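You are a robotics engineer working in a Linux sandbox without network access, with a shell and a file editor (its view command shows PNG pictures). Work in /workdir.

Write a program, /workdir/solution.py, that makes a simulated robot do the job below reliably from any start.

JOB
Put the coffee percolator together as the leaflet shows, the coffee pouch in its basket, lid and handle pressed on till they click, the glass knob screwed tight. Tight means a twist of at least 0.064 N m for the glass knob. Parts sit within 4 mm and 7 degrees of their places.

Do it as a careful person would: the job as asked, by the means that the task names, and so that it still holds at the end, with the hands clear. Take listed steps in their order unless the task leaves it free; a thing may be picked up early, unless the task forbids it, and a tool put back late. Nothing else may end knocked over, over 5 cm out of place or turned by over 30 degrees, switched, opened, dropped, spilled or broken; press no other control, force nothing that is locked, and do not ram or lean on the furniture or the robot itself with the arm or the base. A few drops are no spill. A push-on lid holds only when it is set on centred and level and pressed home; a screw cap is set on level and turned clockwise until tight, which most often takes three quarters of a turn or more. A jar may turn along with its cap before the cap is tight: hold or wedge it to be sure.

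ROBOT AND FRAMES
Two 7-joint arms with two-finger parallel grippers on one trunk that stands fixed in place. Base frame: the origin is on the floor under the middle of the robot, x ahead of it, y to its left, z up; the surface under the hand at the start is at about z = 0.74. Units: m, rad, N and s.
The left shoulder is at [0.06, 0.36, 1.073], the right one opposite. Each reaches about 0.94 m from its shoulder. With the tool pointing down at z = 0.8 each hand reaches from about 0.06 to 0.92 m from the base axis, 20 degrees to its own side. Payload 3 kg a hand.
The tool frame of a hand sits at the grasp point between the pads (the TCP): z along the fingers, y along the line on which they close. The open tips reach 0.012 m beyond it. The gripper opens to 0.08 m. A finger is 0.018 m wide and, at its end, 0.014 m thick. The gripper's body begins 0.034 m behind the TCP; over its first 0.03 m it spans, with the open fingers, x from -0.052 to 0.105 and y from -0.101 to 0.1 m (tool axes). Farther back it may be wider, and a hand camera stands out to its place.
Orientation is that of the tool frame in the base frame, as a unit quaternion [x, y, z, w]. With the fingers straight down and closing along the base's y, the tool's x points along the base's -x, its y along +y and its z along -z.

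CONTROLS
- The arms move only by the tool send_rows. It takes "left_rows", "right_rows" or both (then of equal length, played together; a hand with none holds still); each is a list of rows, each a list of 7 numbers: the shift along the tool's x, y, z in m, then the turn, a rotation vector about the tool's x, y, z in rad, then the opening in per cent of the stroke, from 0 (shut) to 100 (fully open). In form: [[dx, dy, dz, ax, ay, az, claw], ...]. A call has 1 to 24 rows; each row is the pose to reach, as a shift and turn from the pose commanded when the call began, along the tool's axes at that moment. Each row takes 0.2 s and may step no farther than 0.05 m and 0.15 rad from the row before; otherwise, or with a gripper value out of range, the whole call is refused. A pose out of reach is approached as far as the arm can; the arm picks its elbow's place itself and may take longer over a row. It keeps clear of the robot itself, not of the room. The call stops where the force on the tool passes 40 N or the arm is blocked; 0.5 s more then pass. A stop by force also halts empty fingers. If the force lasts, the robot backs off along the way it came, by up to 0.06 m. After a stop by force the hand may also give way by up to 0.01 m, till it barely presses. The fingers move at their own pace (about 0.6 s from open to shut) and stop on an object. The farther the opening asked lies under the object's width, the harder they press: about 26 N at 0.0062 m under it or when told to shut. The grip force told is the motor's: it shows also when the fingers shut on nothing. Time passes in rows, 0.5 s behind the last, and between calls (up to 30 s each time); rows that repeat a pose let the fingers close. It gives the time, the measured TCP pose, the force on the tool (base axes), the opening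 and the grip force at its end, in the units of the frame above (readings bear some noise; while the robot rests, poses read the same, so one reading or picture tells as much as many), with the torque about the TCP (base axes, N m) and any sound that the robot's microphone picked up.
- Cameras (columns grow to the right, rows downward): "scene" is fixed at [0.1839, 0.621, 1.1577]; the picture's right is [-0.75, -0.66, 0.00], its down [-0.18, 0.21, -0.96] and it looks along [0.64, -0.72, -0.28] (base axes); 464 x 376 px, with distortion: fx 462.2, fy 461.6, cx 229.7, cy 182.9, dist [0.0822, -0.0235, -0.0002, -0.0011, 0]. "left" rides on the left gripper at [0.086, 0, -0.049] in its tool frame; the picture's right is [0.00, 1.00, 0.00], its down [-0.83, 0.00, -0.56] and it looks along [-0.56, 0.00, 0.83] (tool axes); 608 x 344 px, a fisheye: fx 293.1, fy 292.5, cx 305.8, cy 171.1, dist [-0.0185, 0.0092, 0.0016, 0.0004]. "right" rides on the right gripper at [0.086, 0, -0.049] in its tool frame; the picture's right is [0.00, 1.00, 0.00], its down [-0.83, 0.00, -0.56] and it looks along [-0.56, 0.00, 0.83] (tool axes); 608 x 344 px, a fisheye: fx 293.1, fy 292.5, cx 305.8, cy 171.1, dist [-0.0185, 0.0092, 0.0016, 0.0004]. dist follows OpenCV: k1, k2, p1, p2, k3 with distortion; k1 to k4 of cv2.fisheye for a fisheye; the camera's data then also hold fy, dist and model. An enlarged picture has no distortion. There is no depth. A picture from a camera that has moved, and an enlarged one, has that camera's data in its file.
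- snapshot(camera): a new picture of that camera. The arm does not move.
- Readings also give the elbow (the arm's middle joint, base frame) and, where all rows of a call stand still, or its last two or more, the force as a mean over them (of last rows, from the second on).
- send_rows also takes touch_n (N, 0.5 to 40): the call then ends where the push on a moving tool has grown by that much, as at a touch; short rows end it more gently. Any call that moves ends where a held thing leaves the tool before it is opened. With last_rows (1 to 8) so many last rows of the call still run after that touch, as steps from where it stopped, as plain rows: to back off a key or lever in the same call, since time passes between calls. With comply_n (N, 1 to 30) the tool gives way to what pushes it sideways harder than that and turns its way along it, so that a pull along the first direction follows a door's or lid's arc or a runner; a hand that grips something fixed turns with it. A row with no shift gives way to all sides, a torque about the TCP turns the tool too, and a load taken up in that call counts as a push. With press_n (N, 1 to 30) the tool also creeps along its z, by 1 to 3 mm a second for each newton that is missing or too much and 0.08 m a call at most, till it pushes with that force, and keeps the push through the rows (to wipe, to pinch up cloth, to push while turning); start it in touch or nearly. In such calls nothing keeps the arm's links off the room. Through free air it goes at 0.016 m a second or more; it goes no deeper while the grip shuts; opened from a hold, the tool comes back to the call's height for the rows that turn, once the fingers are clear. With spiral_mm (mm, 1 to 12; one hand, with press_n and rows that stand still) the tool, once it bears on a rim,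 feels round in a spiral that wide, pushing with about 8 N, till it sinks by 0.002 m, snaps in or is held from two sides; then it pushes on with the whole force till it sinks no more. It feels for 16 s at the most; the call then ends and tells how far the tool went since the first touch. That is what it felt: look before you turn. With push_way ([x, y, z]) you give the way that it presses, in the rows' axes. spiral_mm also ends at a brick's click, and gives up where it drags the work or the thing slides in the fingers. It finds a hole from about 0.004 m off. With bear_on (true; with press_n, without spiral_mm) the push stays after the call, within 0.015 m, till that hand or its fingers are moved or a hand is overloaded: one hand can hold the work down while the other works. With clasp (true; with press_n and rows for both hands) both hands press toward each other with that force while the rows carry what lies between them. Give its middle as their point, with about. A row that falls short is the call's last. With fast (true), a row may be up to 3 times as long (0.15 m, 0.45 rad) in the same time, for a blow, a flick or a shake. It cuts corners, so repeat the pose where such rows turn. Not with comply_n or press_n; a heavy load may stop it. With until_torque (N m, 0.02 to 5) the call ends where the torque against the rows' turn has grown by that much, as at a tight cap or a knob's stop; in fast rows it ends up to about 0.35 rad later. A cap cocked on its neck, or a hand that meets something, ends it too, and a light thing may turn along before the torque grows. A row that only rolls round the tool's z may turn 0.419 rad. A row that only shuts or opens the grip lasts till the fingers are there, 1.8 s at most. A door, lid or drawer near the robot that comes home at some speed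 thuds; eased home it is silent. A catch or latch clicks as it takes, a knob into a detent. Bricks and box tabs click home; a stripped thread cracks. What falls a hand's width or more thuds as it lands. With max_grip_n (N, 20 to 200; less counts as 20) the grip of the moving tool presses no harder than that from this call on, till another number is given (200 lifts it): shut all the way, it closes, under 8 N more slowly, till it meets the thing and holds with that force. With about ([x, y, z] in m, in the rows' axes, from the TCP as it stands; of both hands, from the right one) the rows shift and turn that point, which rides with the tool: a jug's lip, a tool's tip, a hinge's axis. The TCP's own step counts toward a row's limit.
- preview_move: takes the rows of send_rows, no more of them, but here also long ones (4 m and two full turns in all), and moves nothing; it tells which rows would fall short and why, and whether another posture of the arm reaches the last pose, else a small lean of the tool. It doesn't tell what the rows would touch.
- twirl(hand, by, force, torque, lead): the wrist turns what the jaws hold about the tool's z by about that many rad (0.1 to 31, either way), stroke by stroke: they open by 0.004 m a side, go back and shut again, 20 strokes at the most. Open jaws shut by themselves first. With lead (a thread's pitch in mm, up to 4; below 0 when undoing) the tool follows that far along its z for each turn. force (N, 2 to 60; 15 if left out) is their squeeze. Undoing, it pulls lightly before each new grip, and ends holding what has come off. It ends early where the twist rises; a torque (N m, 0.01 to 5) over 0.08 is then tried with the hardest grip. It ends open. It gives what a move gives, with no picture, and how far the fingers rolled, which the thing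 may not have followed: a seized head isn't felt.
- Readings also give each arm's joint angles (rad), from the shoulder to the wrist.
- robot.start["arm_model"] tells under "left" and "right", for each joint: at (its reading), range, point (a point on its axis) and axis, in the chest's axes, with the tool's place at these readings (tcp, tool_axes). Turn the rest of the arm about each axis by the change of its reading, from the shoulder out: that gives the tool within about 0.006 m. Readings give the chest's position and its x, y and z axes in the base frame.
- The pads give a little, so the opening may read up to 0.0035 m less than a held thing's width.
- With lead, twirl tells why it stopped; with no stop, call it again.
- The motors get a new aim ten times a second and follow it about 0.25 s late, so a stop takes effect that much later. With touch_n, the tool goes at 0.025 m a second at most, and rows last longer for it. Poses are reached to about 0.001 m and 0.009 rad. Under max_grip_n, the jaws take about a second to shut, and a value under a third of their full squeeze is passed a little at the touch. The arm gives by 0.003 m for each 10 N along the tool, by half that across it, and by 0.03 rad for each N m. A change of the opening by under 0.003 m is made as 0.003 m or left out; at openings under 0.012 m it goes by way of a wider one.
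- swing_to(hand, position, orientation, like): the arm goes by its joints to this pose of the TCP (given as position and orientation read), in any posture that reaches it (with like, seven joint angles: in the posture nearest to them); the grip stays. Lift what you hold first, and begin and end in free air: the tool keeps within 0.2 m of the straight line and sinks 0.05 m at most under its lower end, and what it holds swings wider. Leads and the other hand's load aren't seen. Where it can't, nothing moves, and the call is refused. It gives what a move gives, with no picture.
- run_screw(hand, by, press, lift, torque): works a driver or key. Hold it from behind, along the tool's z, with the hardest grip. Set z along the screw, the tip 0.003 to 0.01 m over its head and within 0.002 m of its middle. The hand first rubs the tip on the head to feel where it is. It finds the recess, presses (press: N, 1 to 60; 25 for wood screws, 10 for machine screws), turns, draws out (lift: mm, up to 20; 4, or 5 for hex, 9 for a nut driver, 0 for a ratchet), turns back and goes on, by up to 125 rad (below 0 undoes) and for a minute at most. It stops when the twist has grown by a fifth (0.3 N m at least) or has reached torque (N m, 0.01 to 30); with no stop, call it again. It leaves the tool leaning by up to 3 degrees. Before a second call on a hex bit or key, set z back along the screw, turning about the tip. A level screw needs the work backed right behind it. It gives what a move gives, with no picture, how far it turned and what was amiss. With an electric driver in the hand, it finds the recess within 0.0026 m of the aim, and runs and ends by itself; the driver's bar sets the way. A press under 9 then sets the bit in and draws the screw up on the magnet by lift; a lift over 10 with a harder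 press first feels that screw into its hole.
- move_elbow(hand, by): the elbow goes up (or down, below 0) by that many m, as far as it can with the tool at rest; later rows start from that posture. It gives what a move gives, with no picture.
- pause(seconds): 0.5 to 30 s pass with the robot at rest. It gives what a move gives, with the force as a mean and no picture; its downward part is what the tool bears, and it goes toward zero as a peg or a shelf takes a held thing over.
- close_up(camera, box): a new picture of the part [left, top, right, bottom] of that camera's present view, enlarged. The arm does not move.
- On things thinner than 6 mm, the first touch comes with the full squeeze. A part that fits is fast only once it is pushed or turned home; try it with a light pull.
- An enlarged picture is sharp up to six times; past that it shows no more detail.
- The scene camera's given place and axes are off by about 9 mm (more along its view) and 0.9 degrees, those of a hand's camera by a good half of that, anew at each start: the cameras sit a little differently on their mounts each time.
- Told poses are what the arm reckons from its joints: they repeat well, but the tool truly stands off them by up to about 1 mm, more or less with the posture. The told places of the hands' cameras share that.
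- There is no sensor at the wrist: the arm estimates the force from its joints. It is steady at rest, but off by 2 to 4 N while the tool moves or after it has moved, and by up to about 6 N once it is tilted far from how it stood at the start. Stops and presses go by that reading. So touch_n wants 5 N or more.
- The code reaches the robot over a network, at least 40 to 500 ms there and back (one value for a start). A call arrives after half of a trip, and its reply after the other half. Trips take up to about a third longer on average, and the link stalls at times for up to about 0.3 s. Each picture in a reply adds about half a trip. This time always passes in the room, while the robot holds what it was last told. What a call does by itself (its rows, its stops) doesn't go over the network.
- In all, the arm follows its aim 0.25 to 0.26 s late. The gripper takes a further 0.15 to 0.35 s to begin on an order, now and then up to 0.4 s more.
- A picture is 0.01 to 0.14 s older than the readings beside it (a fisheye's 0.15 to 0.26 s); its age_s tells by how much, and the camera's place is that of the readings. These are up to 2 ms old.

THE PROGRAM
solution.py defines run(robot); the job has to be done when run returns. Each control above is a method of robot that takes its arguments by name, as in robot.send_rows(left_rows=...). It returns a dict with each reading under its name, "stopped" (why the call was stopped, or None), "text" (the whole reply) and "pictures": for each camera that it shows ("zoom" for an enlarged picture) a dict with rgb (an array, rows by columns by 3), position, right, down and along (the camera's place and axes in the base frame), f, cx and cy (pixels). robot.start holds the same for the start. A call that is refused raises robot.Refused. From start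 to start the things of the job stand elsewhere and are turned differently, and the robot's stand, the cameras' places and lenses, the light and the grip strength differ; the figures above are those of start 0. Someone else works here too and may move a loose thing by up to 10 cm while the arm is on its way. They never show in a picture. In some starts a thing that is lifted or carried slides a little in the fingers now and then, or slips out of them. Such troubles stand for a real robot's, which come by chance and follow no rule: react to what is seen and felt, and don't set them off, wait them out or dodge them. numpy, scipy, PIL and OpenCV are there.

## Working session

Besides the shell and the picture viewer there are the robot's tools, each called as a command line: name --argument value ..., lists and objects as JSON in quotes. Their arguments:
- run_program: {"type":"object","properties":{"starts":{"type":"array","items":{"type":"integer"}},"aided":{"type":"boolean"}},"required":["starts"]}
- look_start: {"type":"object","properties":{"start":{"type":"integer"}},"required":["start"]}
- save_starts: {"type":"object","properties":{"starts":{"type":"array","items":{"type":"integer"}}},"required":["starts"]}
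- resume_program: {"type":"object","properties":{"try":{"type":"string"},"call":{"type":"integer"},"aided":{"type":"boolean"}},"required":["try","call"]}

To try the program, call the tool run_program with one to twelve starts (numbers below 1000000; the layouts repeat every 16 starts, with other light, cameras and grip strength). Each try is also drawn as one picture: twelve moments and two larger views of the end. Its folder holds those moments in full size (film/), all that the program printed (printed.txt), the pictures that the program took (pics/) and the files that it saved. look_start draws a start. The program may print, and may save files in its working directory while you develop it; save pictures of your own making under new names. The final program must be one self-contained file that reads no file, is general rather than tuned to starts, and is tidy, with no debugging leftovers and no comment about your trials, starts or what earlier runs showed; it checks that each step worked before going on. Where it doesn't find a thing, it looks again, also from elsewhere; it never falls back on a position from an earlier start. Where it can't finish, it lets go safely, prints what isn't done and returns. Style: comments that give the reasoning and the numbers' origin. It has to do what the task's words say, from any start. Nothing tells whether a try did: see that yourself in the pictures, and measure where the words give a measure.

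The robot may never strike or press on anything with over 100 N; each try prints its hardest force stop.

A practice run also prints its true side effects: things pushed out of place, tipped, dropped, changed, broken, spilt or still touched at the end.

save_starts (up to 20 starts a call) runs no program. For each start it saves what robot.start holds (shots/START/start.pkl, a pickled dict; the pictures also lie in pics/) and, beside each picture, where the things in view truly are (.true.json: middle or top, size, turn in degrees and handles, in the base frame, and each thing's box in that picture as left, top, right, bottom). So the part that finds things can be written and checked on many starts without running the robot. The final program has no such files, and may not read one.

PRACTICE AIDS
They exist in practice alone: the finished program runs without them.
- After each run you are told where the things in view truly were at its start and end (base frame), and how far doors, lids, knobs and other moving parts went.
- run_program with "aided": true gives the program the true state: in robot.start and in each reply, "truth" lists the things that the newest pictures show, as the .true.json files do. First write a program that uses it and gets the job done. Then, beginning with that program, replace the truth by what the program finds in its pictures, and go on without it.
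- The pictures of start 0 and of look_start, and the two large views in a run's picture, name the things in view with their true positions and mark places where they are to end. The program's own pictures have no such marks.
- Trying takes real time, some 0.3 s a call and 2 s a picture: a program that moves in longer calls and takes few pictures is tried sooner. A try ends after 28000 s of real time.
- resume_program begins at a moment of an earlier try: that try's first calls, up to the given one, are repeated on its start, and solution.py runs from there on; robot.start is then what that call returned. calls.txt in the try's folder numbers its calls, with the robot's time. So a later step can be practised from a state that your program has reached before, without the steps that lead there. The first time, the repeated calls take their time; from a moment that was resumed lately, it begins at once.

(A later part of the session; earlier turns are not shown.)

```bash
cd /workdir && cat src/d_hands.py src/e_table.py
```

```text
# ----------------------------------------------------------------------------------- hands


class Mishap(Exception):
    """A step went wrong, in a way that a new look and a new try may mend."""


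# From the task: the camera's place and axes in the tool frame, and how far the tips stand out.
CAMERA = np.array([0.086, 0.0, -0.049])
CAMERA_AXES = unit(np.array([[0, 1, 0], [-0.83, 0, -0.56], [-0.56, 0, 0.83]]))
TIPS = 0.012
# From the arm's model: the wrist lies behind the TCP and off the tool's axis, and at most so
# far from the shoulder.
WRIST_BEHIND, WRIST_ASIDE, STRETCH = 0.207, 0.088, 0.719


@dataclass(frozen=True)
class Pose:
    """Where the TCP is and how the hand is held. At yaw 0 the fingers point down with the
    camera on the robot's side. tilt swings the tips away from the camera's side, and roll
    lowers one finger. The yaw isn't wrapped, so it also tells how the wrist is wound."""
    position: np.ndarray
    yaw: float
    tilt: float = 0.0
    roll: float = 0.0

    @cached_property
    def axes(self):
        return Rotation.from_euler("ZXY", [self.yaw, self.roll, np.pi - self.tilt]).as_matrix()

    def angles(self):
        return np.array([self.yaw, self.tilt, self.roll])

    def moved(self, shift):
        return replace(self, position=self.position + shift)

    def outward(self, points):
        """Points of the tool frame in the base frame."""
        return self.position + points @ self.axes.T

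    def inward(self, points):
        return (points - self.position) @ self.axes

    def putting(self, point, target):
        """The hand held like this, with this point of the tool frame at the target."""
        return self.moved(target - self.outward(point))

    def way_to(self, goal, step):
        """Poses at even steps to the goal. Turns of 0.1 rad keep within the rows' limit, also
        in a long call about a changing axis."""
        shift, spin = goal.position - self.position, goal.angles() - self.angles()
        count = int(max(np.linalg.norm(shift) / step, np.abs(spin).sum() / 0.1)) + 1
        return [Pose(self.position + share * shift, *(self.angles() + share * spin))
                for share in np.arange(1, count + 1) / count]


def hand_boxes(opening):
    """The hand as boxes in the tool frame, each by two corners in mm. The first five, which
    are pads, fingers and palm, are those that the camera can see."""
    y = opening / 2 / MM
    return MM * np.array([[(-9, y, -9), (9, y + 15, 12)], [(-9, -y - 15, -9), (9, -y, 12)],
                          [(-11, y, -40), (11, y + 27, -9)], [(-11, -y - 27, -40), (11, -y, -9)],
                          [(-20, -104, -110), (20, 104, -35)],
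                          [(-54, -16, -88), (-29, 16, -43)],  # the box behind the palm
                          [(20, -14, -100), (110, 14, -62)], [(76, -14, -75), (98, 14, -45)],  # the camera
                          [(-48, -90, -WRIST_BEHIND / MM), (48, 90, -110)]])


@lru_cache(maxsize=None)
def hand_skin(opening):
    faces = []
    for low, high in hand_boxes(opening):
        lines = [np.linspace(a, b, int((b - a) / (2 * SKIN)) + 2) for a, b in zip(low, high)]
        points = np.array(list(product(*lines)))
        faces.append(points[(np.isclose(points, low) | np.isclose(points, high)).any(axis=1)])
    return np.vstack(faces)


def hand_screen(pose, opening):
    def hides(points, eye):
        start = pose.inward(eye)
        # Grown by 1.5 mm, lest a finger's own outline be taken for a part's.
        boxes = hand_boxes(opening)[:5, :, None] + np.array([-1.5 * MM, 1.5 * MM])[:, None, None]
        crossings = (boxes - start) / (pose.inward(points) - start + 1e-12)
        enter, leave = crossings.min(axis=1).max(axis=-1), crossings.max(axis=1).min(axis=-1)
        return ((enter < leave) & (enter < 1) & (leave > 0)).any(axis=0)
    return hides


# The under side of a ball as thick as the forearm.
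FOREARM = np.vstack([ring(0.07 * np.sin(a), -0.07 * np.cos(a), int(40 * np.sin(a)) + 1)
                     for a in np.linspace(0, np.pi / 2, 9)])


class Arm:
    """One arm, its camera and what it holds."""

    def __init__(self, robot, name):
        self.robot, self.name, self.side = robot, name, 1 if name == "left" else -1
        self.shoulder = np.array([0.06, 0.36 * self.side, 1.073])
        self.lens = robot.start["pictures"][name]
        self.mount, self.calibrated = np.zeros(6), False
        self.pose, self.opening = Pose(np.zeros(3), 0.0), 0.08
        # The part held, the pose at which it was gripped, its place and skin in the tool frame.
        self.part = self.taken = self.hold = self.load = None
        self.clicked = False  # whether a catch has been heard to take
        self.read(robot.start)

    def read(self, reply):
        yaw, roll, pitch = Rotation.from_quat(reply[self.name + "_orientation"]).as_euler("ZXY")
        self.pose = Pose(np.array(reply[self.name + "_position"]), self.pose.yaw + wrap(yaw - self.pose.yaw),
                         wrap(np.pi - pitch), roll)
        self.width = reply[self.name + "_width"]
        self.clicked |= "snap" in reply["text"].partition("heard")[2]
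        if self.part and self.width < 0.7 * self.part.width:
            part, self.part = self.part, None
            raise Mishap(f"the {part.name} is not in the fingers")

    # -- what it can reach

    def azimuth(self, point):
        return bearing(point - self.shoulder)

    def yaws(self, point):
        """The hand's yaws at a point, in steps of 15 degrees. By the arm's model the last joint
        goes 164 degrees either way from a middle that lies 45 degrees inward."""
        return self.azimuth(point) + np.radians(-45 * self.side + np.arange(-150, 151, 15))

    def wrist(self, pose):
        behind = pose.outward(-WRIST_BEHIND * UP)
        inward = self.shoulder - behind
        return behind + WRIST_ASIDE * unit(inward - (inward @ pose.axes[:, 2]) * pose.axes[:, 2])

    def spare_reach(self, pose):
        return STRETCH - np.linalg.norm(self.wrist(pose) - self.shoulder)

    def within_reach(self, pose, spare):
        return pose.moved(min(0.0, self.spare_reach(pose) - spare) * heading(self.azimuth(pose.position)))

    def works_at(self, pot):
        """Whether it can hold the longest part upright over a pot here, with reach to spare."""
        return self.spare_reach(Pose(pot.along(0.3), 0.0)) > 0.02

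    def skin(self, pose, opening):
        """Points on hand and forearm. The elbow is always up, so the straight line from the
        wrist to the shoulder is the lowest that the forearm can be."""
        wrist = self.wrist(pose)
        balls = [wrist + FOREARM + k * 0.06 * unit(self.shoulder - wrist) for k in range(4)]
        return np.vstack([pose.outward(hand_skin(round(opening, 3))), *balls])

    def body(self, pose):
        """The same with the load."""
        if not self.part:
            return self.skin(pose, self.opening)
        return np.vstack([self.skin(pose, self.part.width), pose.outward(self.load)])

    # -- moves

    def send(self, poses, **options):
        """One call through these poses. The rows count from the measured pose while the arm
        adds them to the commanded one, so each call also takes out the error of the last."""
        rows = [[*self.pose.inward(pose.position), *Rotation.from_matrix(self.pose.axes.T @ pose.axes).as_rotvec(),
                 100 * self.opening / 0.08] for pose in poses]
        reply = self.robot.send_rows(**{self.name + "_rows": np.array(rows).tolist()}, **options)
        self.read(reply)
        return reply

    def follow(self, goals, step=0.04):
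        """Go through free air by way of these poses."""
        goals, end = list(goals), goals[-1]
        for _ in range(10):
            rows, last = [], self.pose
            while goals and len(rows) < 24:
                rows += last.way_to(goals[0], step)
                last = goals.pop(0) if len(rows) <= 24 else last
            stopped = self.send(rows[:24])["stopped"]
            if stopped:
                raise Mishap(f"the {self.name} arm stopped: {stopped}")
            if not goals and np.linalg.norm(self.pose.position - end.position) < 4 * MM:
                return
            goals = goals or [end]
        raise Mishap(f"the {self.name} arm fell short")

    def settle(self, goal, tolerance):
        """Go to a pose close by, exactly; with a load, it is its foot that counts. Play in the
        joints leaves some 0.5 mm after each move, by chance, so it may take a few tries."""
        point = self.hold.foot if self.part else np.zeros(3)
        self.follow([goal], 0.02)
        for _ in range(6):
            if gap(self.pose.outward(point), goal.outward(point)) < tolerance:
                return
            self.send([self.pose.putting(point, goal.outward(point))])

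    def feel(self, z, force=8, step=4 * MM):
        """Go straight down to this height of the TCP, or till the push has grown by force. The
        reading is off by up to 4 N on the move, so less than twice that would stop on nothing."""
        rows = self.pose.way_to(replace(self.pose, position=at_height(self.pose.position, z)), step)
        for first in range(0, len(rows), 24):
            if self.send(rows[first:first + 24], touch_n=force)["stopped"]:
                break

    def rise(self, height):
        self.follow([self.within_reach(self.pose.moved(height * UP), 0.003)], 0.02)

    def set_jaws(self, opening, **options):
        self.opening = opening
        self.send([self.pose], **options)

    def grip(self, part, place, skin):
        """Shut on the part. The soft pouch gets the lightest grip there is."""
        self.set_jaws(0.0, max_grip_n=20 if part is POUCH else 200)
        if not -0.0035 - part.width / 10 < self.width - part.width < 0.003 or self.width < 0.001:
            raise Mishap(f"the fingers shut on {self.width / MM:.0f} mm, which isn't the {part.name}")
        self.part, self.taken, self.load = part, self.pose, self.pose.inward(skin)
        self.note_hold(place)

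    def note_hold(self, place):
        self.hold = Place(self.pose.inward(place.foot), place.axis @ self.pose.axes)

    def held(self, pose=None):
        pose = pose or self.pose
        return Place(pose.outward(self.hold.foot), pose.axes @ self.hold.axis)

    def upright(self, foot, yaw):
        """The pose that holds the part upright with its foot at this point."""
        x, y, z = self.hold.axis
        return Pose(foot, yaw, np.arctan2(-x, -z), np.arcsin(y)).putting(self.hold.foot, foot)

    def release(self):
        part, self.part = self.part, None
        self.set_jaws(gape(part))

    # -- pictures

    def zoom(self, box):
        picture = self.robot.close_up(camera=self.name, box=[int(edge) for edge in box])["pictures"]["zoom"]
        return View(picture, self.mount, hand_screen(self.pose, self.width))

    def rest(self):
        """A fisheye's picture is up to 0.26 s old and the arm still swings after a move."""
        self.read(self.robot.pause(seconds=0.5))

    def look(self, points, margin):
        """An enlarged picture of these points with a margin round them."""
        x, y, z = ((self.pose.inward(points) - CAMERA) @ CAMERA_AXES.T).T
        # A fisheye puts a point as far from the picture's middle as its angle from the axis.
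        pixels = self.lens["f"] * np.arctan2(np.hypot(x, y), z)[:, None] * unit(np.column_stack([x, y]))
        low, high = pixels.min(axis=0), pixels.max(axis=0)
        size = np.array(self.lens["rgb"].shape[1::-1])
        # Under 29 pixels to each side the picture would be enlarged over six times.
        half = np.clip((high - low).max() / 2 + self.lens["f"] * margin / z.mean(), 29, size.min() / 2)
        centre = np.clip((low + high) / 2 + [self.lens["cx"], self.lens["cy"]], half, size - half)
        return self.zoom([*(centre - half), *(centre + half)])


def gape(part):
    """How far the jaws open round a part: 8 mm to each side."""
    return min(0.08, part.width + 0.016)


# ----------------------------------------------------------------------------------- table


class Relief:
    """How high some points stand over the table, as a map, grown by a margin."""

    CELL, CORNER, SIZE = 3 * MM, np.array([0.2, -0.9]), np.array([330, 560])

    def __init__(self, points, margin):
        heights = np.zeros(self.SIZE[::-1], np.float32)
        x, y = np.clip(np.round(self.cells(points)).astype(int), 0, self.SIZE - 1).T
        np.maximum.at(heights, (y, x), points[:, 2] - TABLE + margin)
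        self.heights = cv2.dilate(heights, disc((margin + SKIN / 2) / self.CELL))

    def cells(self, points):
        return (points[:, :2] - self.CORNER) / self.CELL

    def headroom(self, points):
        """How far these points could go down before one meets something."""
        return (points[:, 2] - TABLE - sample(self.heights, self.cells(points))).min()


@dataclass(frozen=True)
class Grasp:
    """direct: held like this, the part can go on to the pot or, if it has fallen, be stood up."""
    arm: Arm
    pose: Pose
    opening: float
    direct: bool
    cost: float


# Beyond these the camera, or on the other side the box behind the palm, comes down to the table.
TILTS = np.radians([0, 10, -10, 18, -18, 26, -26, 34, -34, -42])
# What it costs to pass other things this close, and to set a part down and take it anew.
CROWDING = ((0.02, 0.0), (0.01, 1.0), (0.005, 3.0), (0.002, 12.0))
RELAY = 6.0


def grip_poses(arm, part, place):
    """The ways to hold the part, as poses, openings and whether they suit the assembly."""
    yaws = arm.yaws(place.foot)
    if part is POT:
        # One finger goes inside the wall, which is 48.4 mm out there and leans by 0.048 rad.
        for yaw, side in product(yaws, (1, -1)):
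            wall = place.along(part.grip) + 0.0484 * heading(yaw + side * np.pi / 2)
            yield Pose(wall, yaw, 0.0, 0.048 * side), gape(part), True
    elif place.lies():
        # To come upright, its top has to be on the camera's side. For more reach, the jaws may
        # come down askew and turn it as they shut.
        for end, skew, tilt, roll in product((np.pi, 0), (0, 0.25, -0.25, 0.5, -0.5), TILTS, (0, 0.2, -0.2)):
            yaw = yaws.mean() + wrap(bearing(place.axis) + end + skew - yaws.mean())
            if yaws[0] <= yaw <= yaws[-1]:
                pose, opening = Pose(place.along(part.lying[1]), yaw, tilt, roll), gape(part) + 0.03 * abs(skew)
                rise = max(-3 * MM, TABLE + 2 * MM - pose.outward(pad_corners(opening))[:, 2].min())
                # The handle is fitted by the right hand, held level. The others are stood on the
                # table, which the hand only gets near enough to if it leans the other way now.
                suited = arm.side < 0 and skew == tilt == roll == 0 if part is HANDLE else tilt > 0.3 and roll == 0
                yield pose.moved(rise / pose.axes[2, 2] * pose.axes[:, 2]), opening, suited and end > 0
    else:
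        for yaw, tilt in product(yaws, TILTS):
            pose = Pose(np.zeros(3), yaw, tilt)
            rise = -pose.outward(pad_corners(0))[:, 2].min() - TIPS
            yield pose.moved(place.along(part.grip + rise)), gape(part), tilt == 0 and part is not HANDLE


def pad_corners(opening):
    return np.array([corner for box in hand_boxes(opening)[:2] for corner in product(*box.T)])


class Table:
    """What is known to stand where, and the ways and grips that keep clear of it."""

    def __init__(self, arms):
        self.arms = arms
        self.places = {}  # of the pot and of the parts that lie loose
        self.yaw = 0.0    # of the pot's pin
        self.fitted = []
        self.walls = np.zeros((0, 3))  # the tops of all else: leaflet, stove, other people's things
        self.front = 0.0
        self.duds = []    # sightings that a close look didn't bear out

    def without(self, part):
        table = copy(self)
        table.places = {other: place for other, place in self.places.items() if other is not part}
        return table

    def seat(self, part):
        out = PIN_OUT * heading(self.yaw) * (part is HANDLE)
        return Place(self.places[POT].along(part.seat) + out, UP)

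    def skin(self, part):
        skins = [part.shape.surface(self.places[part])]
        if part is POT:
            skins += [self.tube_skin(), *(inner.shape.surface(self.seat(inner)) for inner in self.fitted)]
        return np.vstack(skins)

    def tube_skin(self):
        centres, _, radii = tubes(self.places[POT], self.yaw)
        return np.vstack([centres + radii * way for way in (UP, -UP, *ring(1, 0, 8))])

    def obstacles(self):
        return np.vstack([self.walls, *(self.skin(part) for part in self.places)])

    def screens(self):
        return [part.shape.screen(place) for part, place in self.places.items()]

    # -- from wide views

    def survey(self, views):
        """Find the front edge, the pot, the loose parts and the walls anew."""
        self.front = np.median([front_edge(view) for view in views])
        spots = TABLE_SPOTS[TABLE_SPOTS[:, 0] > self.front]
        self.places, covered = {}, [np.zeros(view.light.shape[:2], np.float32) for view in views]
        # A small part looks like a piece of a big one, so the big ones claim their pixels first.
        # Faint sightings, and parts that have fallen over, have to wait for a second round.
        for fallen, part in product((False, True), (POT, LID, BASKET, STEM, POUCH, PLATE, KNOB, HANDLE, SPRING)):
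            if part in self.fitted or part in self.places:
                continue
            seen = [(view, place) for view, mask in zip(views, covered) for place in sightings(view, part, spots, fallen)
                    if sample(mask, view.pixels(middle(part, place))) < 0.5]
            score, place = max(((self.credit(part, view, place, seen), place) for view, place in seen),
                               key=lambda pair: pair[0], default=(0.0, None))
            if score < (0.3 if fallen or part is POT else 0.6):
                continue
            if part is POT:
                self.yaw = pot_yaw(views, place)
            self.places[part] = at_rest(part, place)
            covered = [np.maximum(mask, view.silhouette(self.skin(part))) for view, mask in zip(views, covered)]
        self.walls = walls(views, covered, self.front)

    def credit(self, part, view, place, seen):
        """A sighting counts for more where another view has it too."""
        def same(other):
            return gap(middle(part, place), middle(part, other)) < 0.02

        second = max((other.match for source, other in seen if source is not view and same(other)), default=0.0)
        return (place.match + second / 2) * 0.6 ** sum(name is part and same(dud) for name, dud in self.duds)

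    # -- plans

    def grasp(self, part, arms=None):
        """The cheapest way to take the part that is in reach and clear, or None."""
        options = []
        for arm in arms or self.arms:
            at_pot = part is POT or self.places[part].lies() or arm.works_at(self.places[POT])
            for pose, opening, suited in grip_poses(arm, part, self.places[part]):
                spare, direct = arm.spare_reach(pose), suited and at_pot
                if spare > 0.012:
                    cost = (RELAY * (not direct) + 5 * abs(pose.tilt) + 10 * abs(pose.roll) + 50 * max(0, 0.05 - spare)
                            + 50 * (opening - gape(part)) + 0.3 * abs(pose.yaw - arm.azimuth(pose.position)))
                    options.append(Grasp(arm, pose, opening, direct, cost))
        if not options:
            return None
        points = np.vstack([self.without(part).obstacles(), self.tube_skin()])
        reliefs = [(Relief(points, margin), extra) for margin, extra in CROWDING]
        best = None
        for option in sorted(options, key=lambda option: option.cost):
            if best and best.cost <= option.cost:
                break
            skin = option.arm.skin(option.pose, option.opening)
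            cost = option.cost + next((extra for relief, extra in reliefs if relief.headroom(skin) > 0), np.inf)
            if cost < (best.cost if best else np.inf):
                best = replace(option, cost=cost)
        return best

    def workable(self, limit):
        """Whether both hands work at the pot, and each part in its turn costs less than limit."""
        if not all(arm.works_at(self.places[POT]) for arm in self.arms):
            return False
        table = self
        for part in (part for part in STEPS if part in self.places):
            grasp = table.grasp(part)
            if not grasp or grasp.cost > limit:
                return False
            table = table.without(part)
        return True

    def handy(self, part, limit):
        """Whether the part can be taken in a direct grip for less than limit."""
        grasp = self.grasp(part)
        return grasp is not None and grasp.direct and grasp.cost < limit

    def berth(self, arm, model, wish, suits):
        """A pose like the model, as near as can be to a wished point, that sets the held part on
        a free spot such that suits approves of the table as it would then be. Or None."""
        part, relief = arm.part, Relief(self.obstacles(), 0.015)
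        centre, lies = middle(part, arm.hold), arm.held(model).lies()
        # Down till the part stands on the table, or the hand is 2 mm over it.
        lowest = min(model.outward(arm.load)[:, 2].min(), arm.skin(model, part.width)[:, 2].min() - 2 * MM)
        # The table is known to be there between the things that stand on it.
        sides = [arm.taken.outward(centre)[1], *(place.foot[1] for place in self.places.values())]
        spots = at_height([0.72, 0.0], model.outward(centre)[2] + TABLE - lowest) + grid((0.18, 0.6, 0), 0.015)
        spots = spots[(spots[:, 1] > min(sides) - 0.05) & (spots[:, 1] < max(sides) + 0.01)]
        for spot in spots[np.argsort(gap(spots, wish))]:
            for yaw in sorted(arm.yaws(spot), key=lambda yaw: abs(yaw - model.yaw)):
                pose = replace(model, yaw=yaw).putting(centre, spot)
                load = pose.outward(arm.load)
                if relief.headroom(load) < -3 * MM or load[load[:, 2] < TABLE + 0.03, 0].min() < self.front + 0.015:
                    break
                if arm.spare_reach(pose) > 0.012 and relief.headroom(arm.skin(pose, gape(part))) > -3 * MM:
                    if suits(self.after(arm, pose)):
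                        return pose
                    if not lies:  # it stands the same at any yaw
                        break
        return None

    def after(self, arm, pose):
        """The table as it is once the held part has been let go at this pose."""
        table = copy(self)
        table.places = {**self.places, arm.part: at_rest(arm.part, arm.held(pose))}
        table.yaw = self.yaw + (pose.yaw - arm.taken.yaw) * (arm.part is POT)
        return table

    def route(self, arm, goal):
        """The way to the goal, each pose raised till hand and load are clear. A load stays low,
        so that it takes no harm if it slips; an empty hand goes over the top of any part."""
        relief = Relief(self.obstacles(), 0.015)
        poses = [arm.pose, *arm.pose.way_to(goal, 0.02)]
        needs = np.array([pose.position[2] + 0.01 - relief.headroom(arm.body(pose)) for pose in poses])
        end = max(goal.position[2], needs[-1])
        if not arm.part:
            needs = np.maximum(needs, 0.95)
        # The arm cuts corners, so it is up a step early and stays up a step late.
        apart = np.abs(np.subtract.outer(*[np.arange(len(poses))] * 2))
        heights = (needs - 0.03 * np.maximum(apart - 1, 0)).max(axis=1)
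        heights = np.maximum(heights, [min(poses[0].position[2], pose.position[2]) for pose in poses])
        return [arm.within_reach(replace(pose, position=at_height(pose.position, z)), 0.004)
                for pose, z in zip([poses[0], *poses, goal, goal], [heights[0], *heights, heights[-1], end])]


def front_edge(view):
    """The x of the table's front edge: the best straight line across the view near the robot."""
    line = np.array([0.52, view.eye[1], TABLE]) + grid((0, 0.12, 0), 6 * MM)
    shifts = grid((0.08, 0, 0), 2 * MM)
    return line[0, 0] + shifts[view.support(line, np.tile([0, 1, 0], (len(line), 1)), shifts, 4 * MM).argmax(), 0]


def walls(views, covered, front):
    """The tops of whatever is neither table nor a known part. Each such patch counts as a convex
    block, as high as the level at which the views see wood through it."""
    # The table's sheen is up to 0.25 less warm than the rest of it; paper and steel are greyer.
    grey = [cv2.morphologyEx((view.colours[1] < -0.25).astype(np.float32), cv2.MORPH_OPEN, disc(4)) for view in views]
    unknown = [mask * (1 - cv2.dilate(known, disc(8))) for mask, known in zip(grey, covered)]
    bare = [1 - cv2.morphologyEx(mask, cv2.MORPH_CLOSE, disc(10)) for mask in grey]

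    def seen(masks, points):
        return np.any([(sample(mask, view.pixels(points)) > 0.5) & view.shows(points)
                       for view, mask in zip(views, masks)], axis=0)

    spots = np.array([0.8, -0.1, TABLE]) + grid((0.3, 0.78, 0), 6 * MM)
    rising = (spots[:, 0] > front + 0.01) & seen(unknown, spots) & ~seen(bare, spots)
    taken = rising.astype(np.uint8).reshape(len(np.unique(spots[:, 0])), -1)
    for _ in range(13):  # to 1.0 m, the top of the leaflet
        spots[rising, 2] += 0.02
        rising[rising] = ~seen(bare, spots[rising])
    for outline in cv2.findContours(taken, cv2.RETR_EXTERNAL, cv2.CHAIN_APPROX_SIMPLE)[0]:
        inside = cv2.fillConvexPoly(np.zeros_like(taken), cv2.convexHull(outline), 1).ravel() > 0
        spots[inside, 2] = spots[inside, 2].max()
    return spots[spots[:, 2] > TABLE]
```

```bash
cd /workdir && cat src/f_job.py
```

```text
# ------------------------------------------------------------------------------------- job


SEEN = 0.4          # a close look finds at least this share of the edges of a part that is there
SEATED = 0.72       # on the pot it takes more: what lies under a part has up to 2/3 of its edges
HOVER = 0.07        # from this high over its grip, a part is in the middle of the hand's picture
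BETWEEN = np.array([0.64, 0.0])  # the middle of where both hands reach, pointing down
# The right hand brings the handle level from its own side, so the pin is to face that way.
HANDLE_YAW = np.radians(-105)


def below(z):
    return lambda points, eye: points[:, 2] < z


class Job:
    def __init__(self, robot):
        self.robot = robot
        self.arms = self.left, self.right = Arm(robot, "left"), Arm(robot, "right")
        self.table = Table(self.arms)

    def clicked(self):
        return self.left.clicked or self.right.clicked

    # -- getting about

    def park(self, arm):
        """Before its shoulder and over everything, out of the other arm's way."""
        home = Pose(np.array([0.45, 0.43 * arm.side, 1.06]), 0.0)
        if np.linalg.norm(arm.pose.position - home.position) > 0.01:
            arm.follow(self.table.route(arm, home))

    def go(self, arm, goal):
        """To the goal, or as low over it as is clear."""
        self.park(self.left if arm is self.right else self.right)
        arm.follow(self.table.route(arm, goal))

    def descend(self, arm, z):
        """Down to a height at which nothing should be in the way."""
        if arm.pose.position[2] > z + MM:
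            arm.feel(z)
        if arm.pose.position[2] > z + 3 * MM:
            raise Mishap(f"the {arm.name} hand met something on its way down")

    def by_nearness(self):
        return sorted(self.arms, key=lambda arm: gap(arm.shoulder, self.table.places[POT].foot))

    def side_on(self, arm):
        """The hand's yaw at the pot: looking across the table, with the wrist half wound."""
        return arm.azimuth(self.table.places[POT].foot) - arm.side * np.pi / 2

    # -- looking

    def search(self, part):
        """Look over the whole table, and from other places too till the pot and the part are
        found. A part that slipped over the pot may have dropped into its place."""
        table, views = self.table, []
        for x, shift in ((0.67, 0.0), (0.62, 0.11), (0.70, -0.08)):
            for arm, ys in ((self.left, (0.27, 0.04)), (self.right, (-0.19, -0.42))):
                for y in ys:
                    self.go(arm, arm.within_reach(Pose(np.array([x, y + shift, 1.09]), 0.0, -0.25), 0.02))
                    arm.rest()
                    height, width = arm.lens["rgb"].shape[:2]
                    views.append(arm.zoom([(width - height) / 2, 0, (width + height) / 2, height]))
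            table.survey(views)
            if POT not in table.places:
                continue
            if part in table.places or part in table.fitted:
                return
            table.fitted.append(part)
            if self.is_seated(self.by_nearness()[0], part):
                return
            table.fitted.remove(part)
        raise Mishap(f"the {(part if POT in table.places else POT).name} is nowhere to be seen")

    def calibrate(self, arm):
        """The cameras sit up to 6 mm off their told places, and the bores leave half a
        millimetre. The pot's rim, seen from all sides and two heights, tells the error."""
        pot, views = self.table.places[POT], []
        for spin, z, x, y in ((0, 1.04, 0, 0.06), (0, 1.04, 0, -0.06), (0, 0.95, 0, 0), (1.4, 0.98, 0.03, 0),
                              (2.8, 0.95, 0, 0), (2.8, 1.04, 0.03, 0), (1.4, 1.04, 0, 0)):
            pose = Pose(at_height(pot.foot, z), arm.azimuth(pot.foot) - arm.side * spin)
            self.go(arm, arm.within_reach(pose.moved(pose.axes @ [x, y, 0]), 0.02))
            arm.rest()
            views.append(arm.look(pot.foot + RIM, 0.012))
        mount, pot, miss = calibrate(views, POT.shape, pot, [below(TABLE + POT.grip)])
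        if miss > 1.5 * MM:
            raise Mishap(f"the {arm.name} camera's views of the pot differ by {miss / MM:.0f} mm")
        arm.mount, arm.calibrated, self.table.places[POT] = mount, True, pot

    def find(self, arm, part):
        """Measure a part on the table from where the hand is."""
        place = self.table.places[part]
        arm.rest()
        view = arm.look(part.shape.surface(place), 0.015)
        guesses, centre = [place], middle(part, place)
        if place.lies():  # from afar its ends look alike, and a short one looks the same any way up
            others = [rest.moved(at_height(centre, TABLE)) for rest in resting_places(part, True)[::3]]
            guesses += others if part in ROUGH else [at_rest(part, Place(2 * centre - place.foot, -place.axis))]
        propped = part is STEM and place.lies()
        found = max((locate([view], part.shape, guess, (0.015, 0.015, 0.01 * propped), 0.08 * guess.lies(),
                            self.table.without(part).screens()) for guess in guesses), key=lambda result: result.match)
        if found.match < SEEN:
            self.table.duds.append((part, place))
            raise Mishap(f"the {part.name} is not where it was seen")
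        self.table.places[part] = at_rest(part, found)
        return self.table.places[part]

    def find_pot(self, view, screens=()):
        """Measure the pot by its rim, or by the lid that covers it. The height is left as
        measured: the errors of a view drop out between things that were measured in it."""
        table = self.table
        top = LID if LID in table.fitted else POT
        if KNOB in table.fitted:
            screens = [*screens, KNOB.shape.screen(table.seat(KNOB))]
        found = locate([view], top.shape, table.seat(top), (0.012, 0.012, 2 * MM),
                       screens=[below(TABLE + POT.grip), *screens])
        if found.match < SEEN:
            raise Mishap(f"the {top.name} is not where it was seen")
        table.places[POT] = at_rest(POT, found)
        return Place(found.along(-top.seat), UP)

    def measure_load(self, arm):
        """Measure the held part, which may have slid in the fingers."""
        part, guess = arm.part, arm.held()
        view = arm.look(part.shape.surface(guess), 0.012)
        if part in ROUGH:
            # Only its line of sight is sure. The fingers take a part within 1.5 mm, so one that
            # seems nearer to the camera than that has slid down.
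            held = locate([view], part.shape, guess, (0.014, 0.014, 0))
            sight, level = middle(part, held) - view.eye, heading(arm.pose.yaw)
            held = held.moved(sight * max(0.0, (guess.foot - held.foot) @ level - 1.5 * MM) / (sight @ level))
        else:
            held = locate([view], part.shape, guess, (8 * MM, 8 * MM, 0.01), 0.04)
        if held.match < SEEN:
            raise Mishap(f"the {part.name} hangs askew in the fingers")
        arm.note_hold(held)

    def is_seated(self, arm, part):
        """Look, if need be from a second side, whether the part sits in its place."""
        table = self.table
        for swing in (0.0, arm.side * np.pi / 2):
            yaw = (table.yaw + np.pi if part is HANDLE else self.side_on(arm)) + swing
            yaw = min(arm.yaws(table.places[POT].foot), key=lambda other: abs(wrap(other - yaw)))
            # The deeper it lies in the pot, the steeper the look has to be.
            over = at_height(table.seat(part).foot, 0.99) + 0.03 * (part in (STEM, SPRING)) * heading(yaw)
            self.go(arm, arm.within_reach(Pose(over, yaw), 0.01))
            arm.rest()
            try:
                pot = self.find_pot(arm.look(table.places[POT].foot + RIM, 0.012))
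            except Mishap:
                continue
            seat = table.seat(part).moved((pot.foot[2] - TABLE) * UP)
            screens = [other.shape.screen(table.seat(other)) for other in (POT, *table.fitted) if other is not part]
            sharp = part not in (*ROUGH, HANDLE)  # the handle is seen end on
            found = locate([arm.look(part.shape.surface(seat), 0.012)], part.shape, seat,
                           (5 * MM, 5 * MM, 6 * MM * sharp), 0.05 * sharp, screens)
            if (found.match > (SEEN if part is HANDLE else SEATED) and found.axis[2] > np.cos(np.radians(7))
                    and np.linalg.norm(middle(part, found) - middle(part, seat)) < 4 * MM):
                return True
        return False

    # -- taking and setting down

    def pick(self, part, arms=None):
        """Take the part in the best way there is, and tell which that was."""
        for _ in range(5):
            grasp = self.table.grasp(part, arms)
            if not grasp:
                self.make_room(part)
                continue
            arm, guess = grasp.arm, self.table.places[part]
            hover = arm.within_reach(grasp.pose.moved(HOVER * UP), 0.005)
            self.go(arm, hover)
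            arm.set_jaws(grasp.opening)
            self.descend(arm, hover.position[2])
            place = self.find(arm, part)
            # The plan holds as long as the part lies within its margins.
            if (np.linalg.norm(middle(part, place) - middle(part, guess)) < 4 * MM
                    and np.linalg.norm(place.axis - guess.axis) * part.shape.height < 5 * MM):
                break
        else:
            raise Mishap(f"the {part.name} doesn't keep still")
        spin = wrap(bearing(place.axis) - bearing(guess.axis)) * place.lies()
        pose = replace(grasp.pose, yaw=grasp.pose.yaw + spin).putting(grasp.pose.inward(guess.foot), place.foot)
        arm.settle(pose.moved(0.045 * UP), 0.8 * MM)
        self.descend(arm, pose.position[2])
        if place.lies():  # flat pads turn it square to themselves
            axis = sloping(pose.yaw + np.pi * (heading(pose.yaw) @ place.axis < 0), np.arcsin(place.axis[2]))
            self.table.places[part] = place = Place(place.along(part.lying[1]) - part.lying[1] * axis, axis)
        arm.grip(part, place, self.table.skin(part))
        del self.table.places[part]
        return grasp

    def set_down(self, arm, model, wish, *tests):
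        """Put the held part, with the hand as in the model pose, on the free spot nearest to the
        wished one that passes the first test that any spot passes."""
        part, table = arm.part, self.table
        berth = next(filter(None, (table.berth(arm, model, wish, test) for test in tests)), None)
        if not berth:
            raise Mishap(f"there is no room to set the {part.name} down")
        self.go(arm, berth)
        arm.settle(replace(berth, position=at_height(berth.position, arm.pose.position[2])), MM)
        arm.feel(berth.position[2] - MM)
        if arm.pose.position[2] > berth.position[2] + 0.02:
            raise Mishap(f"something is under the {part.name}")
        after = table.after(arm, arm.pose)
        table.places, table.yaw = after.places, after.yaw
        arm.release()
        arm.rise(0.05)

    def make_room(self, part):
        """Set aside a loose part that keeps the hands from this one."""
        table = self.table
        for other in STEPS:
            if other is not part and other in table.places and table.without(other).grasp(part) and table.grasp(other):
                arm = self.pick(other).arm
                self.set_down(arm, arm.taken, arm.taken.position, lambda after: after.grasp(part) and after.grasp(other))
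                return
        raise Mishap(f"no hand gets at the {part.name}")

    def place_pot(self, limit):
        """Bring the pot to where both hands can work at it and it hems nothing in. Once the
        basket is in, there is no room for a finger inside its wall."""
        if BASKET not in self.table.fitted and not self.table.workable(limit):
            arm = self.pick(POT, [arm for arm in self.arms if arm.calibrated]).arm
            self.set_down(arm, arm.taken, BETWEEN, lambda after: after.workable(limit),
                          lambda after: all(hand.works_at(after.places[POT]) for hand in self.arms),
                          lambda after: self.right.works_at(after.places[POT]))

    def fetch(self, part):
        """Get the part into a hand that can fit it. One that is far off or hemmed in is first
        taken with a leaning hand and set down within reach; one that has fallen is stood up."""
        for _ in range(5):
            grasp = self.pick(part)
            arm, model = grasp.arm, grasp.arm.taken
            if part is HANDLE and not arm.held().lies():
                model = replace(model, tilt=-1.1)  # so steep that it lies down when it is let go
            elif grasp.direct and part is not HANDLE and arm.held().lies():
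                model = arm.upright(model.position, model.yaw)
            elif grasp.direct:
                return arm
            self.set_down(arm, model, grasp.pose.position,
                          *(lambda after, limit=limit: after.handy(part, limit) for limit in (1.3, RELAY, np.inf)))
        raise Mishap(f"the {part.name} doesn't come within reach")

    def regrip(self, arm, part, place, yaw):
        """Take hold of a part that is on the pot: the handle with a level hand."""
        pose = Pose(place.along(part.grip), yaw, -np.pi / 2 * (part is HANDLE))
        before = pose.moved(-0.04 * pose.axes[:, 2])
        self.go(arm, before)
        arm.set_jaws(gape(part))
        arm.settle(before, 0.8 * MM)
        arm.send(arm.pose.way_to(pose, 4 * MM), touch_n=8)
        arm.grip(part, place, part.shape.surface(place))

    # -- fitting

    def aim(self, arm):
        """Measure the held part and what it goes onto from one pose, and give the point for its
        foot. Whatever error the camera has left is then the same for both."""
        part, table = arm.part, self.table
        yaw, top = self.side_on(arm), table.skin(POT)[:, 2].max()
        # Held 35 mm beyond the pot's axis, the widest part just leaves the stem's tip in sight.
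        self.go(arm, arm.upright(at_height(table.places[POT].foot, top + 0.027) + 0.035 * heading(yaw), yaw))
        arm.rest()
        self.measure_load(arm)
        screens = [part.shape.screen(arm.held())]
        pot = self.find_pot(arm.look(table.places[POT].foot + RIM, 0.012), screens)
        if part in (STEM, LID, KNOB):
            return pot.along(part.seat)
        stem = Place(pot.along(STEM.seat), UP)
        view = arm.look(np.array([stem.along(STEM.shape.height - k) for k in (0, 0.015)]), 0.01)
        stem = locate([view], STEM.shape, stem, (4 * MM, 4 * MM, 0), screens=[below(stem.foot[2] + 0.125), *screens])
        if stem.match < SEEN:
            raise Mishap("the stem doesn't stand in the middle of the pot")
        return stem.along(part.seat - STEM.seat)

    def lower(self, arm, seat, entry, end, step=3 * MM):
        """Bring the held part's foot exactly over the seat, just over the height at which it
        enters, and feel down to the end. Gives how high over the seat it stopped."""
        yaw = arm.pose.yaw
        arm.follow([arm.upright(at_height(seat, max(arm.held().foot[2], seat[2] + entry + 0.012)), yaw)], 0.01)
        arm.settle(arm.upright(seat + (entry + 2.5 * MM) * UP, yaw), 0.3 * MM)
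        arm.feel(arm.upright(seat + end * UP, yaw).position[2], step=step)
        return arm.held().foot[2] - seat[2]

    def thread(self, arm):
        """The stem into the pot, or a part down the stem."""
        part = arm.part
        entry = (POT.shape.height if part is STEM else STEM.seat + STEM.shape.height) - part.seat
        for _ in range(4):
            seat = self.aim(arm)
            # The spring is let go before the palm meets the stem, the pouch before the fingers
            # meet the rim. Both are well on the stem by then, and slide down the last 4 or 5 cm.
            end = {SPRING: 0.04, POUCH: POT.shape.height + TIPS + 1.5 * MM - part.seat - arm.hold.foot[2]}.get(part, -MM)
            if self.lower(arm, seat, entry, end) < entry - 7 * MM:
                arm.release()
                return
            arm.rise(0.02)
        raise Mishap(f"the {part.name} doesn't go in")

    def press_home(self, arm):
        """Push down in small steps till it clicks. The catches take about 18 N."""
        if not self.clicked():
            arm.feel(arm.pose.position[2] - 0.04, force=26, step=MM)
        return self.clicked()

    def put_lid(self, arm):
        for _ in range(4):
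            left = self.lower(arm, self.aim(arm), POT.shape.height - LID.seat, -2 * MM, MM)
            # On its catch it stands 1 mm high; cocked on the rim, 4 mm or more.
            if self.clicked() or left < 2.8 * MM and self.press_home(arm):
                arm.release()
                return
            arm.rise(0.02)
        raise Mishap("the lid doesn't click home")

    def put_knob(self, arm):
        """Into the lid's neck, with a first stroke so that the thread has taken."""
        entry = LID.seat + LID.shape.height - KNOB.seat
        for _ in range(4):
            # On the thread it stands 4 mm high; on the neck's edge, 6 mm.
            if self.lower(arm, self.aim(arm), entry, 0.0, MM) < entry + 3 * MM:
                self.twist(arm, 1.2)
                return
            arm.rise(0.02)
        raise Mishap("the knob doesn't go into the lid")

    def twist(self, arm, angle):
        """One clockwise stroke about the pot's axis, under a push of 10 N."""
        axis = at_height(self.table.places[POT].foot, arm.pose.position[2])
        arm.send([replace(arm.pose, yaw=arm.pose.yaw - spin).putting(arm.pose.inward(axis), axis)
                  for spin in np.linspace(0, angle, 22)[1:]], press_n=10)
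        arm.release()
        arm.rise(0.04)

    def screw(self, arm):
        """The arm can't feel a twist as small as the task asks for, but the pot can: pushed
        with 10 N, it takes about 0.3 N m to turn it on the table. So the knob is tight once it
        is all the way down and the pot turns along, and that also brings the pin round."""
        table, before, tight = self.table, None, False
        start = arm.yaws(table.places[POT].foot).mean() + 1.2
        for _ in range(14):
            self.go(arm, Pose(at_height(table.places[POT].foot, 0.99), start))
            arm.rest()
            view = arm.look(table.places[POT].foot + ring(0.1, 0.09, 12), 0.005)
            pot = self.find_pot(view)
            table.yaw = pot_yaw([view], pot)
            knob = locate([arm.look(KNOB.shape.surface(table.seat(KNOB)), 0.01)], KNOB.shape,
                          Place(pot.along(KNOB.seat + 2 * MM), UP), (0, 0, 5 * MM),
                          screens=[LID.shape.screen(table.seat(LID))])
            if knob.match < SEATED:
                table.fitted.remove(KNOB)
                raise Mishap("the knob is not on the lid")
            down = knob.foot[2] - pot.foot[2] < KNOB.seat + 1.5 * MM
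            tight = down and (tight or before is not None and abs(wrap(table.yaw - before)) > 0.3)
            if tight and abs(wrap(table.yaw - HANDLE_YAW)) < 0.4:
                return
            before = table.yaw
            self.regrip(arm, KNOB, knob, start)
            self.twist(arm, min(2.4, (table.yaw - HANDLE_YAW) % (2 * np.pi)) if tight else 2.4)
        raise Mishap("the knob doesn't get tight")

    def hold_pot(self):
        """The pin stands outside the pot's foot, so the push on the handle would tip the pot.
        The left hand bears on the lid's far side with shut fingers, 38 mm out, where it is
        16 mm high under them."""
        arm, table = self.left, self.table
        yaw = min(arm.yaws(table.places[POT].foot), key=lambda other: abs(wrap(other - table.yaw)))

        def touch():
            return Pose(table.seat(LID).along(0.016 + TIPS) - 0.038 * heading(yaw), yaw)

        if arm.spare_reach(touch().moved(HOVER * UP)) < 0.005:
            return
        arm.follow(table.route(arm, touch().moved(HOVER * UP)))
        arm.set_jaws(0.0)
        self.find_pot(arm.look(table.places[POT].foot + RIM, 0.012))
        arm.settle(touch().moved(0.02 * UP), MM)
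        arm.feel(touch().position[2] - 4 * MM, step=2 * MM)
        arm.send([arm.pose] * 8, press_n=12, bear_on=True)

    def find_pin(self, arm, yaw):
        """From 14 cm back the camera sees the pin over the top of the handle. It takes two
        views, 8 cm apart, to tell how far off it is."""
        table, views = self.table, []
        seat = table.seat(HANDLE)
        for aside in (0.04, -0.04):
            arm.follow([arm.upright(seat.along(0.045) + 0.13 * heading(yaw) + aside * heading(yaw + np.pi / 2), yaw)], 0.02)
            arm.rest()
            views.append(arm.look(PIN.surface(seat), 0.016))
        pin = locate(views, PIN, seat, (0.015, 0.015, MM))
        if pin.match < SEEN:
            raise Mishap("the pin is not where it was seen")
        table.yaw = bearing(pin.foot - table.places[POT].foot)
        return pin.foot

    def handle_yaw(self):
        """The level hand fits the handle from up to 45 degrees off the way the pin faces."""
        return self.table.yaw + np.clip(wrap(HANDLE_YAW - self.table.yaw), -0.8, 0.8)

    def put_handle(self, arm):
        """With the hand level, down onto the pin."""
        yaw = self.handle_yaw()
        self.go(arm, arm.upright(self.table.seat(HANDLE).along(0.045) + 0.13 * heading(yaw), yaw))
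        self.hold_pot()
        for _ in range(3):
            pin = self.find_pin(arm, yaw)
            self.measure_load(arm)
            if self.lower(arm, pin, PIN.height, 0.0, 2 * MM) > PIN.height - 6 * MM:
                arm.send([arm.pose] * 4, press_n=12, spiral_mm=4, push_way=(-arm.hold.axis).tolist())
            if arm.held().foot[2] - pin[2] < PIN.height - 6 * MM:
                break
            arm.rise(pin[2] + 0.045 - arm.held().foot[2])
        else:
            raise Mishap("the handle doesn't go onto the pin")
        # The smooth wood slides in the grip at about 20 N, so the shut fingers press on its top.
        over = arm.pose.moved((HANDLE.shape.height + arm.hold.foot[0] + 0.02) * UP)
        arm.release()
        if not self.clicked():
            arm.follow([over], 0.02)
            arm.set_jaws(0.0)
            self.press_home(arm)
        arm.follow([over, over.moved(0.06 * heading(yaw))], 0.02)
        if not self.clicked():
            raise Mishap("the handle doesn't click home")

    # -- the steps

    def prepare(self):
        near, far = self.by_nearness()
        if not near.calibrated:
            self.calibrate(near)
        self.place_pot(14)
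        if not far.calibrated:
            self.calibrate(far)
        self.search(POT)  # all else is yet to be placed with the calibrated cameras

    def fit(self, part):
        """Bring the part into its place, going on from wherever an earlier try has left it."""
        table, arm = self.table, self.by_nearness()[0]
        if part not in table.fitted:
            arm = self.fetch(part)
        elif part in (LID, HANDLE) and not self.clicked():  # it only dropped into place
            arm, yaw = (self.right, self.handle_yaw()) if part is HANDLE else (arm, self.side_on(arm))
            self.regrip(arm, part, table.seat(part), yaw)
            table.fitted.remove(part)
        if arm.part:
            {LID: self.put_lid, KNOB: self.put_knob, HANDLE: self.put_handle}.get(part, self.thread)(arm)
            table.fitted.append(part)
        if part is KNOB:
            self.screw(arm)
        if not self.is_seated(arm, part):
            table.fitted.remove(part)
            raise Mishap(f"the {part.name} doesn't sit in its place")

    def empty_hands(self):
        for arm in self.arms:
            try:
                if arm.part:
                    self.set_down(arm, arm.taken, arm.taken.position, lambda after: True)
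            except Mishap:  # it is gone, or it rests on something: more moves would only drag it
                arm.part = None
            arm.set_jaws(min(0.08, max(0.03, arm.width + 0.008 * (arm.opening == 0))))

    def step(self, part):
        """Do the step for a part. After a mishap all is looked at anew, since what was known
        may be the cause. Tells whether the step is done."""
        self.left.clicked = self.right.clicked = False
        for tries in range(12):
            try:
                if tries or part not in self.table.places:
                    self.empty_hands()
                    self.search(part)
                    if part is not POT:
                        self.place_pot(np.inf)
                self.prepare() if part is POT else self.fit(part)
                return True
            except (Mishap, self.robot.Refused) as trouble:
                print(f"Trouble: {trouble}.")
        return False

    def withdraw(self):
        for _ in range(3):
            try:
                self.empty_hands()
                for arm in self.arms:
                    self.park(arm)
                return
            except (Mishap, self.robot.Refused) as trouble:
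                print(f"Trouble: {trouble}.")

    def run(self):
        steps = [POT, *STEPS]
        while steps and self.step(steps[0]):
            del steps[0]
        self.withdraw()
        left = [part.name for part in steps if part is not POT]
        print("Not fitted: " + ", ".join(left) + "." if left else "The percolator is put together.")


def run(robot):
    Job(robot).run()
```

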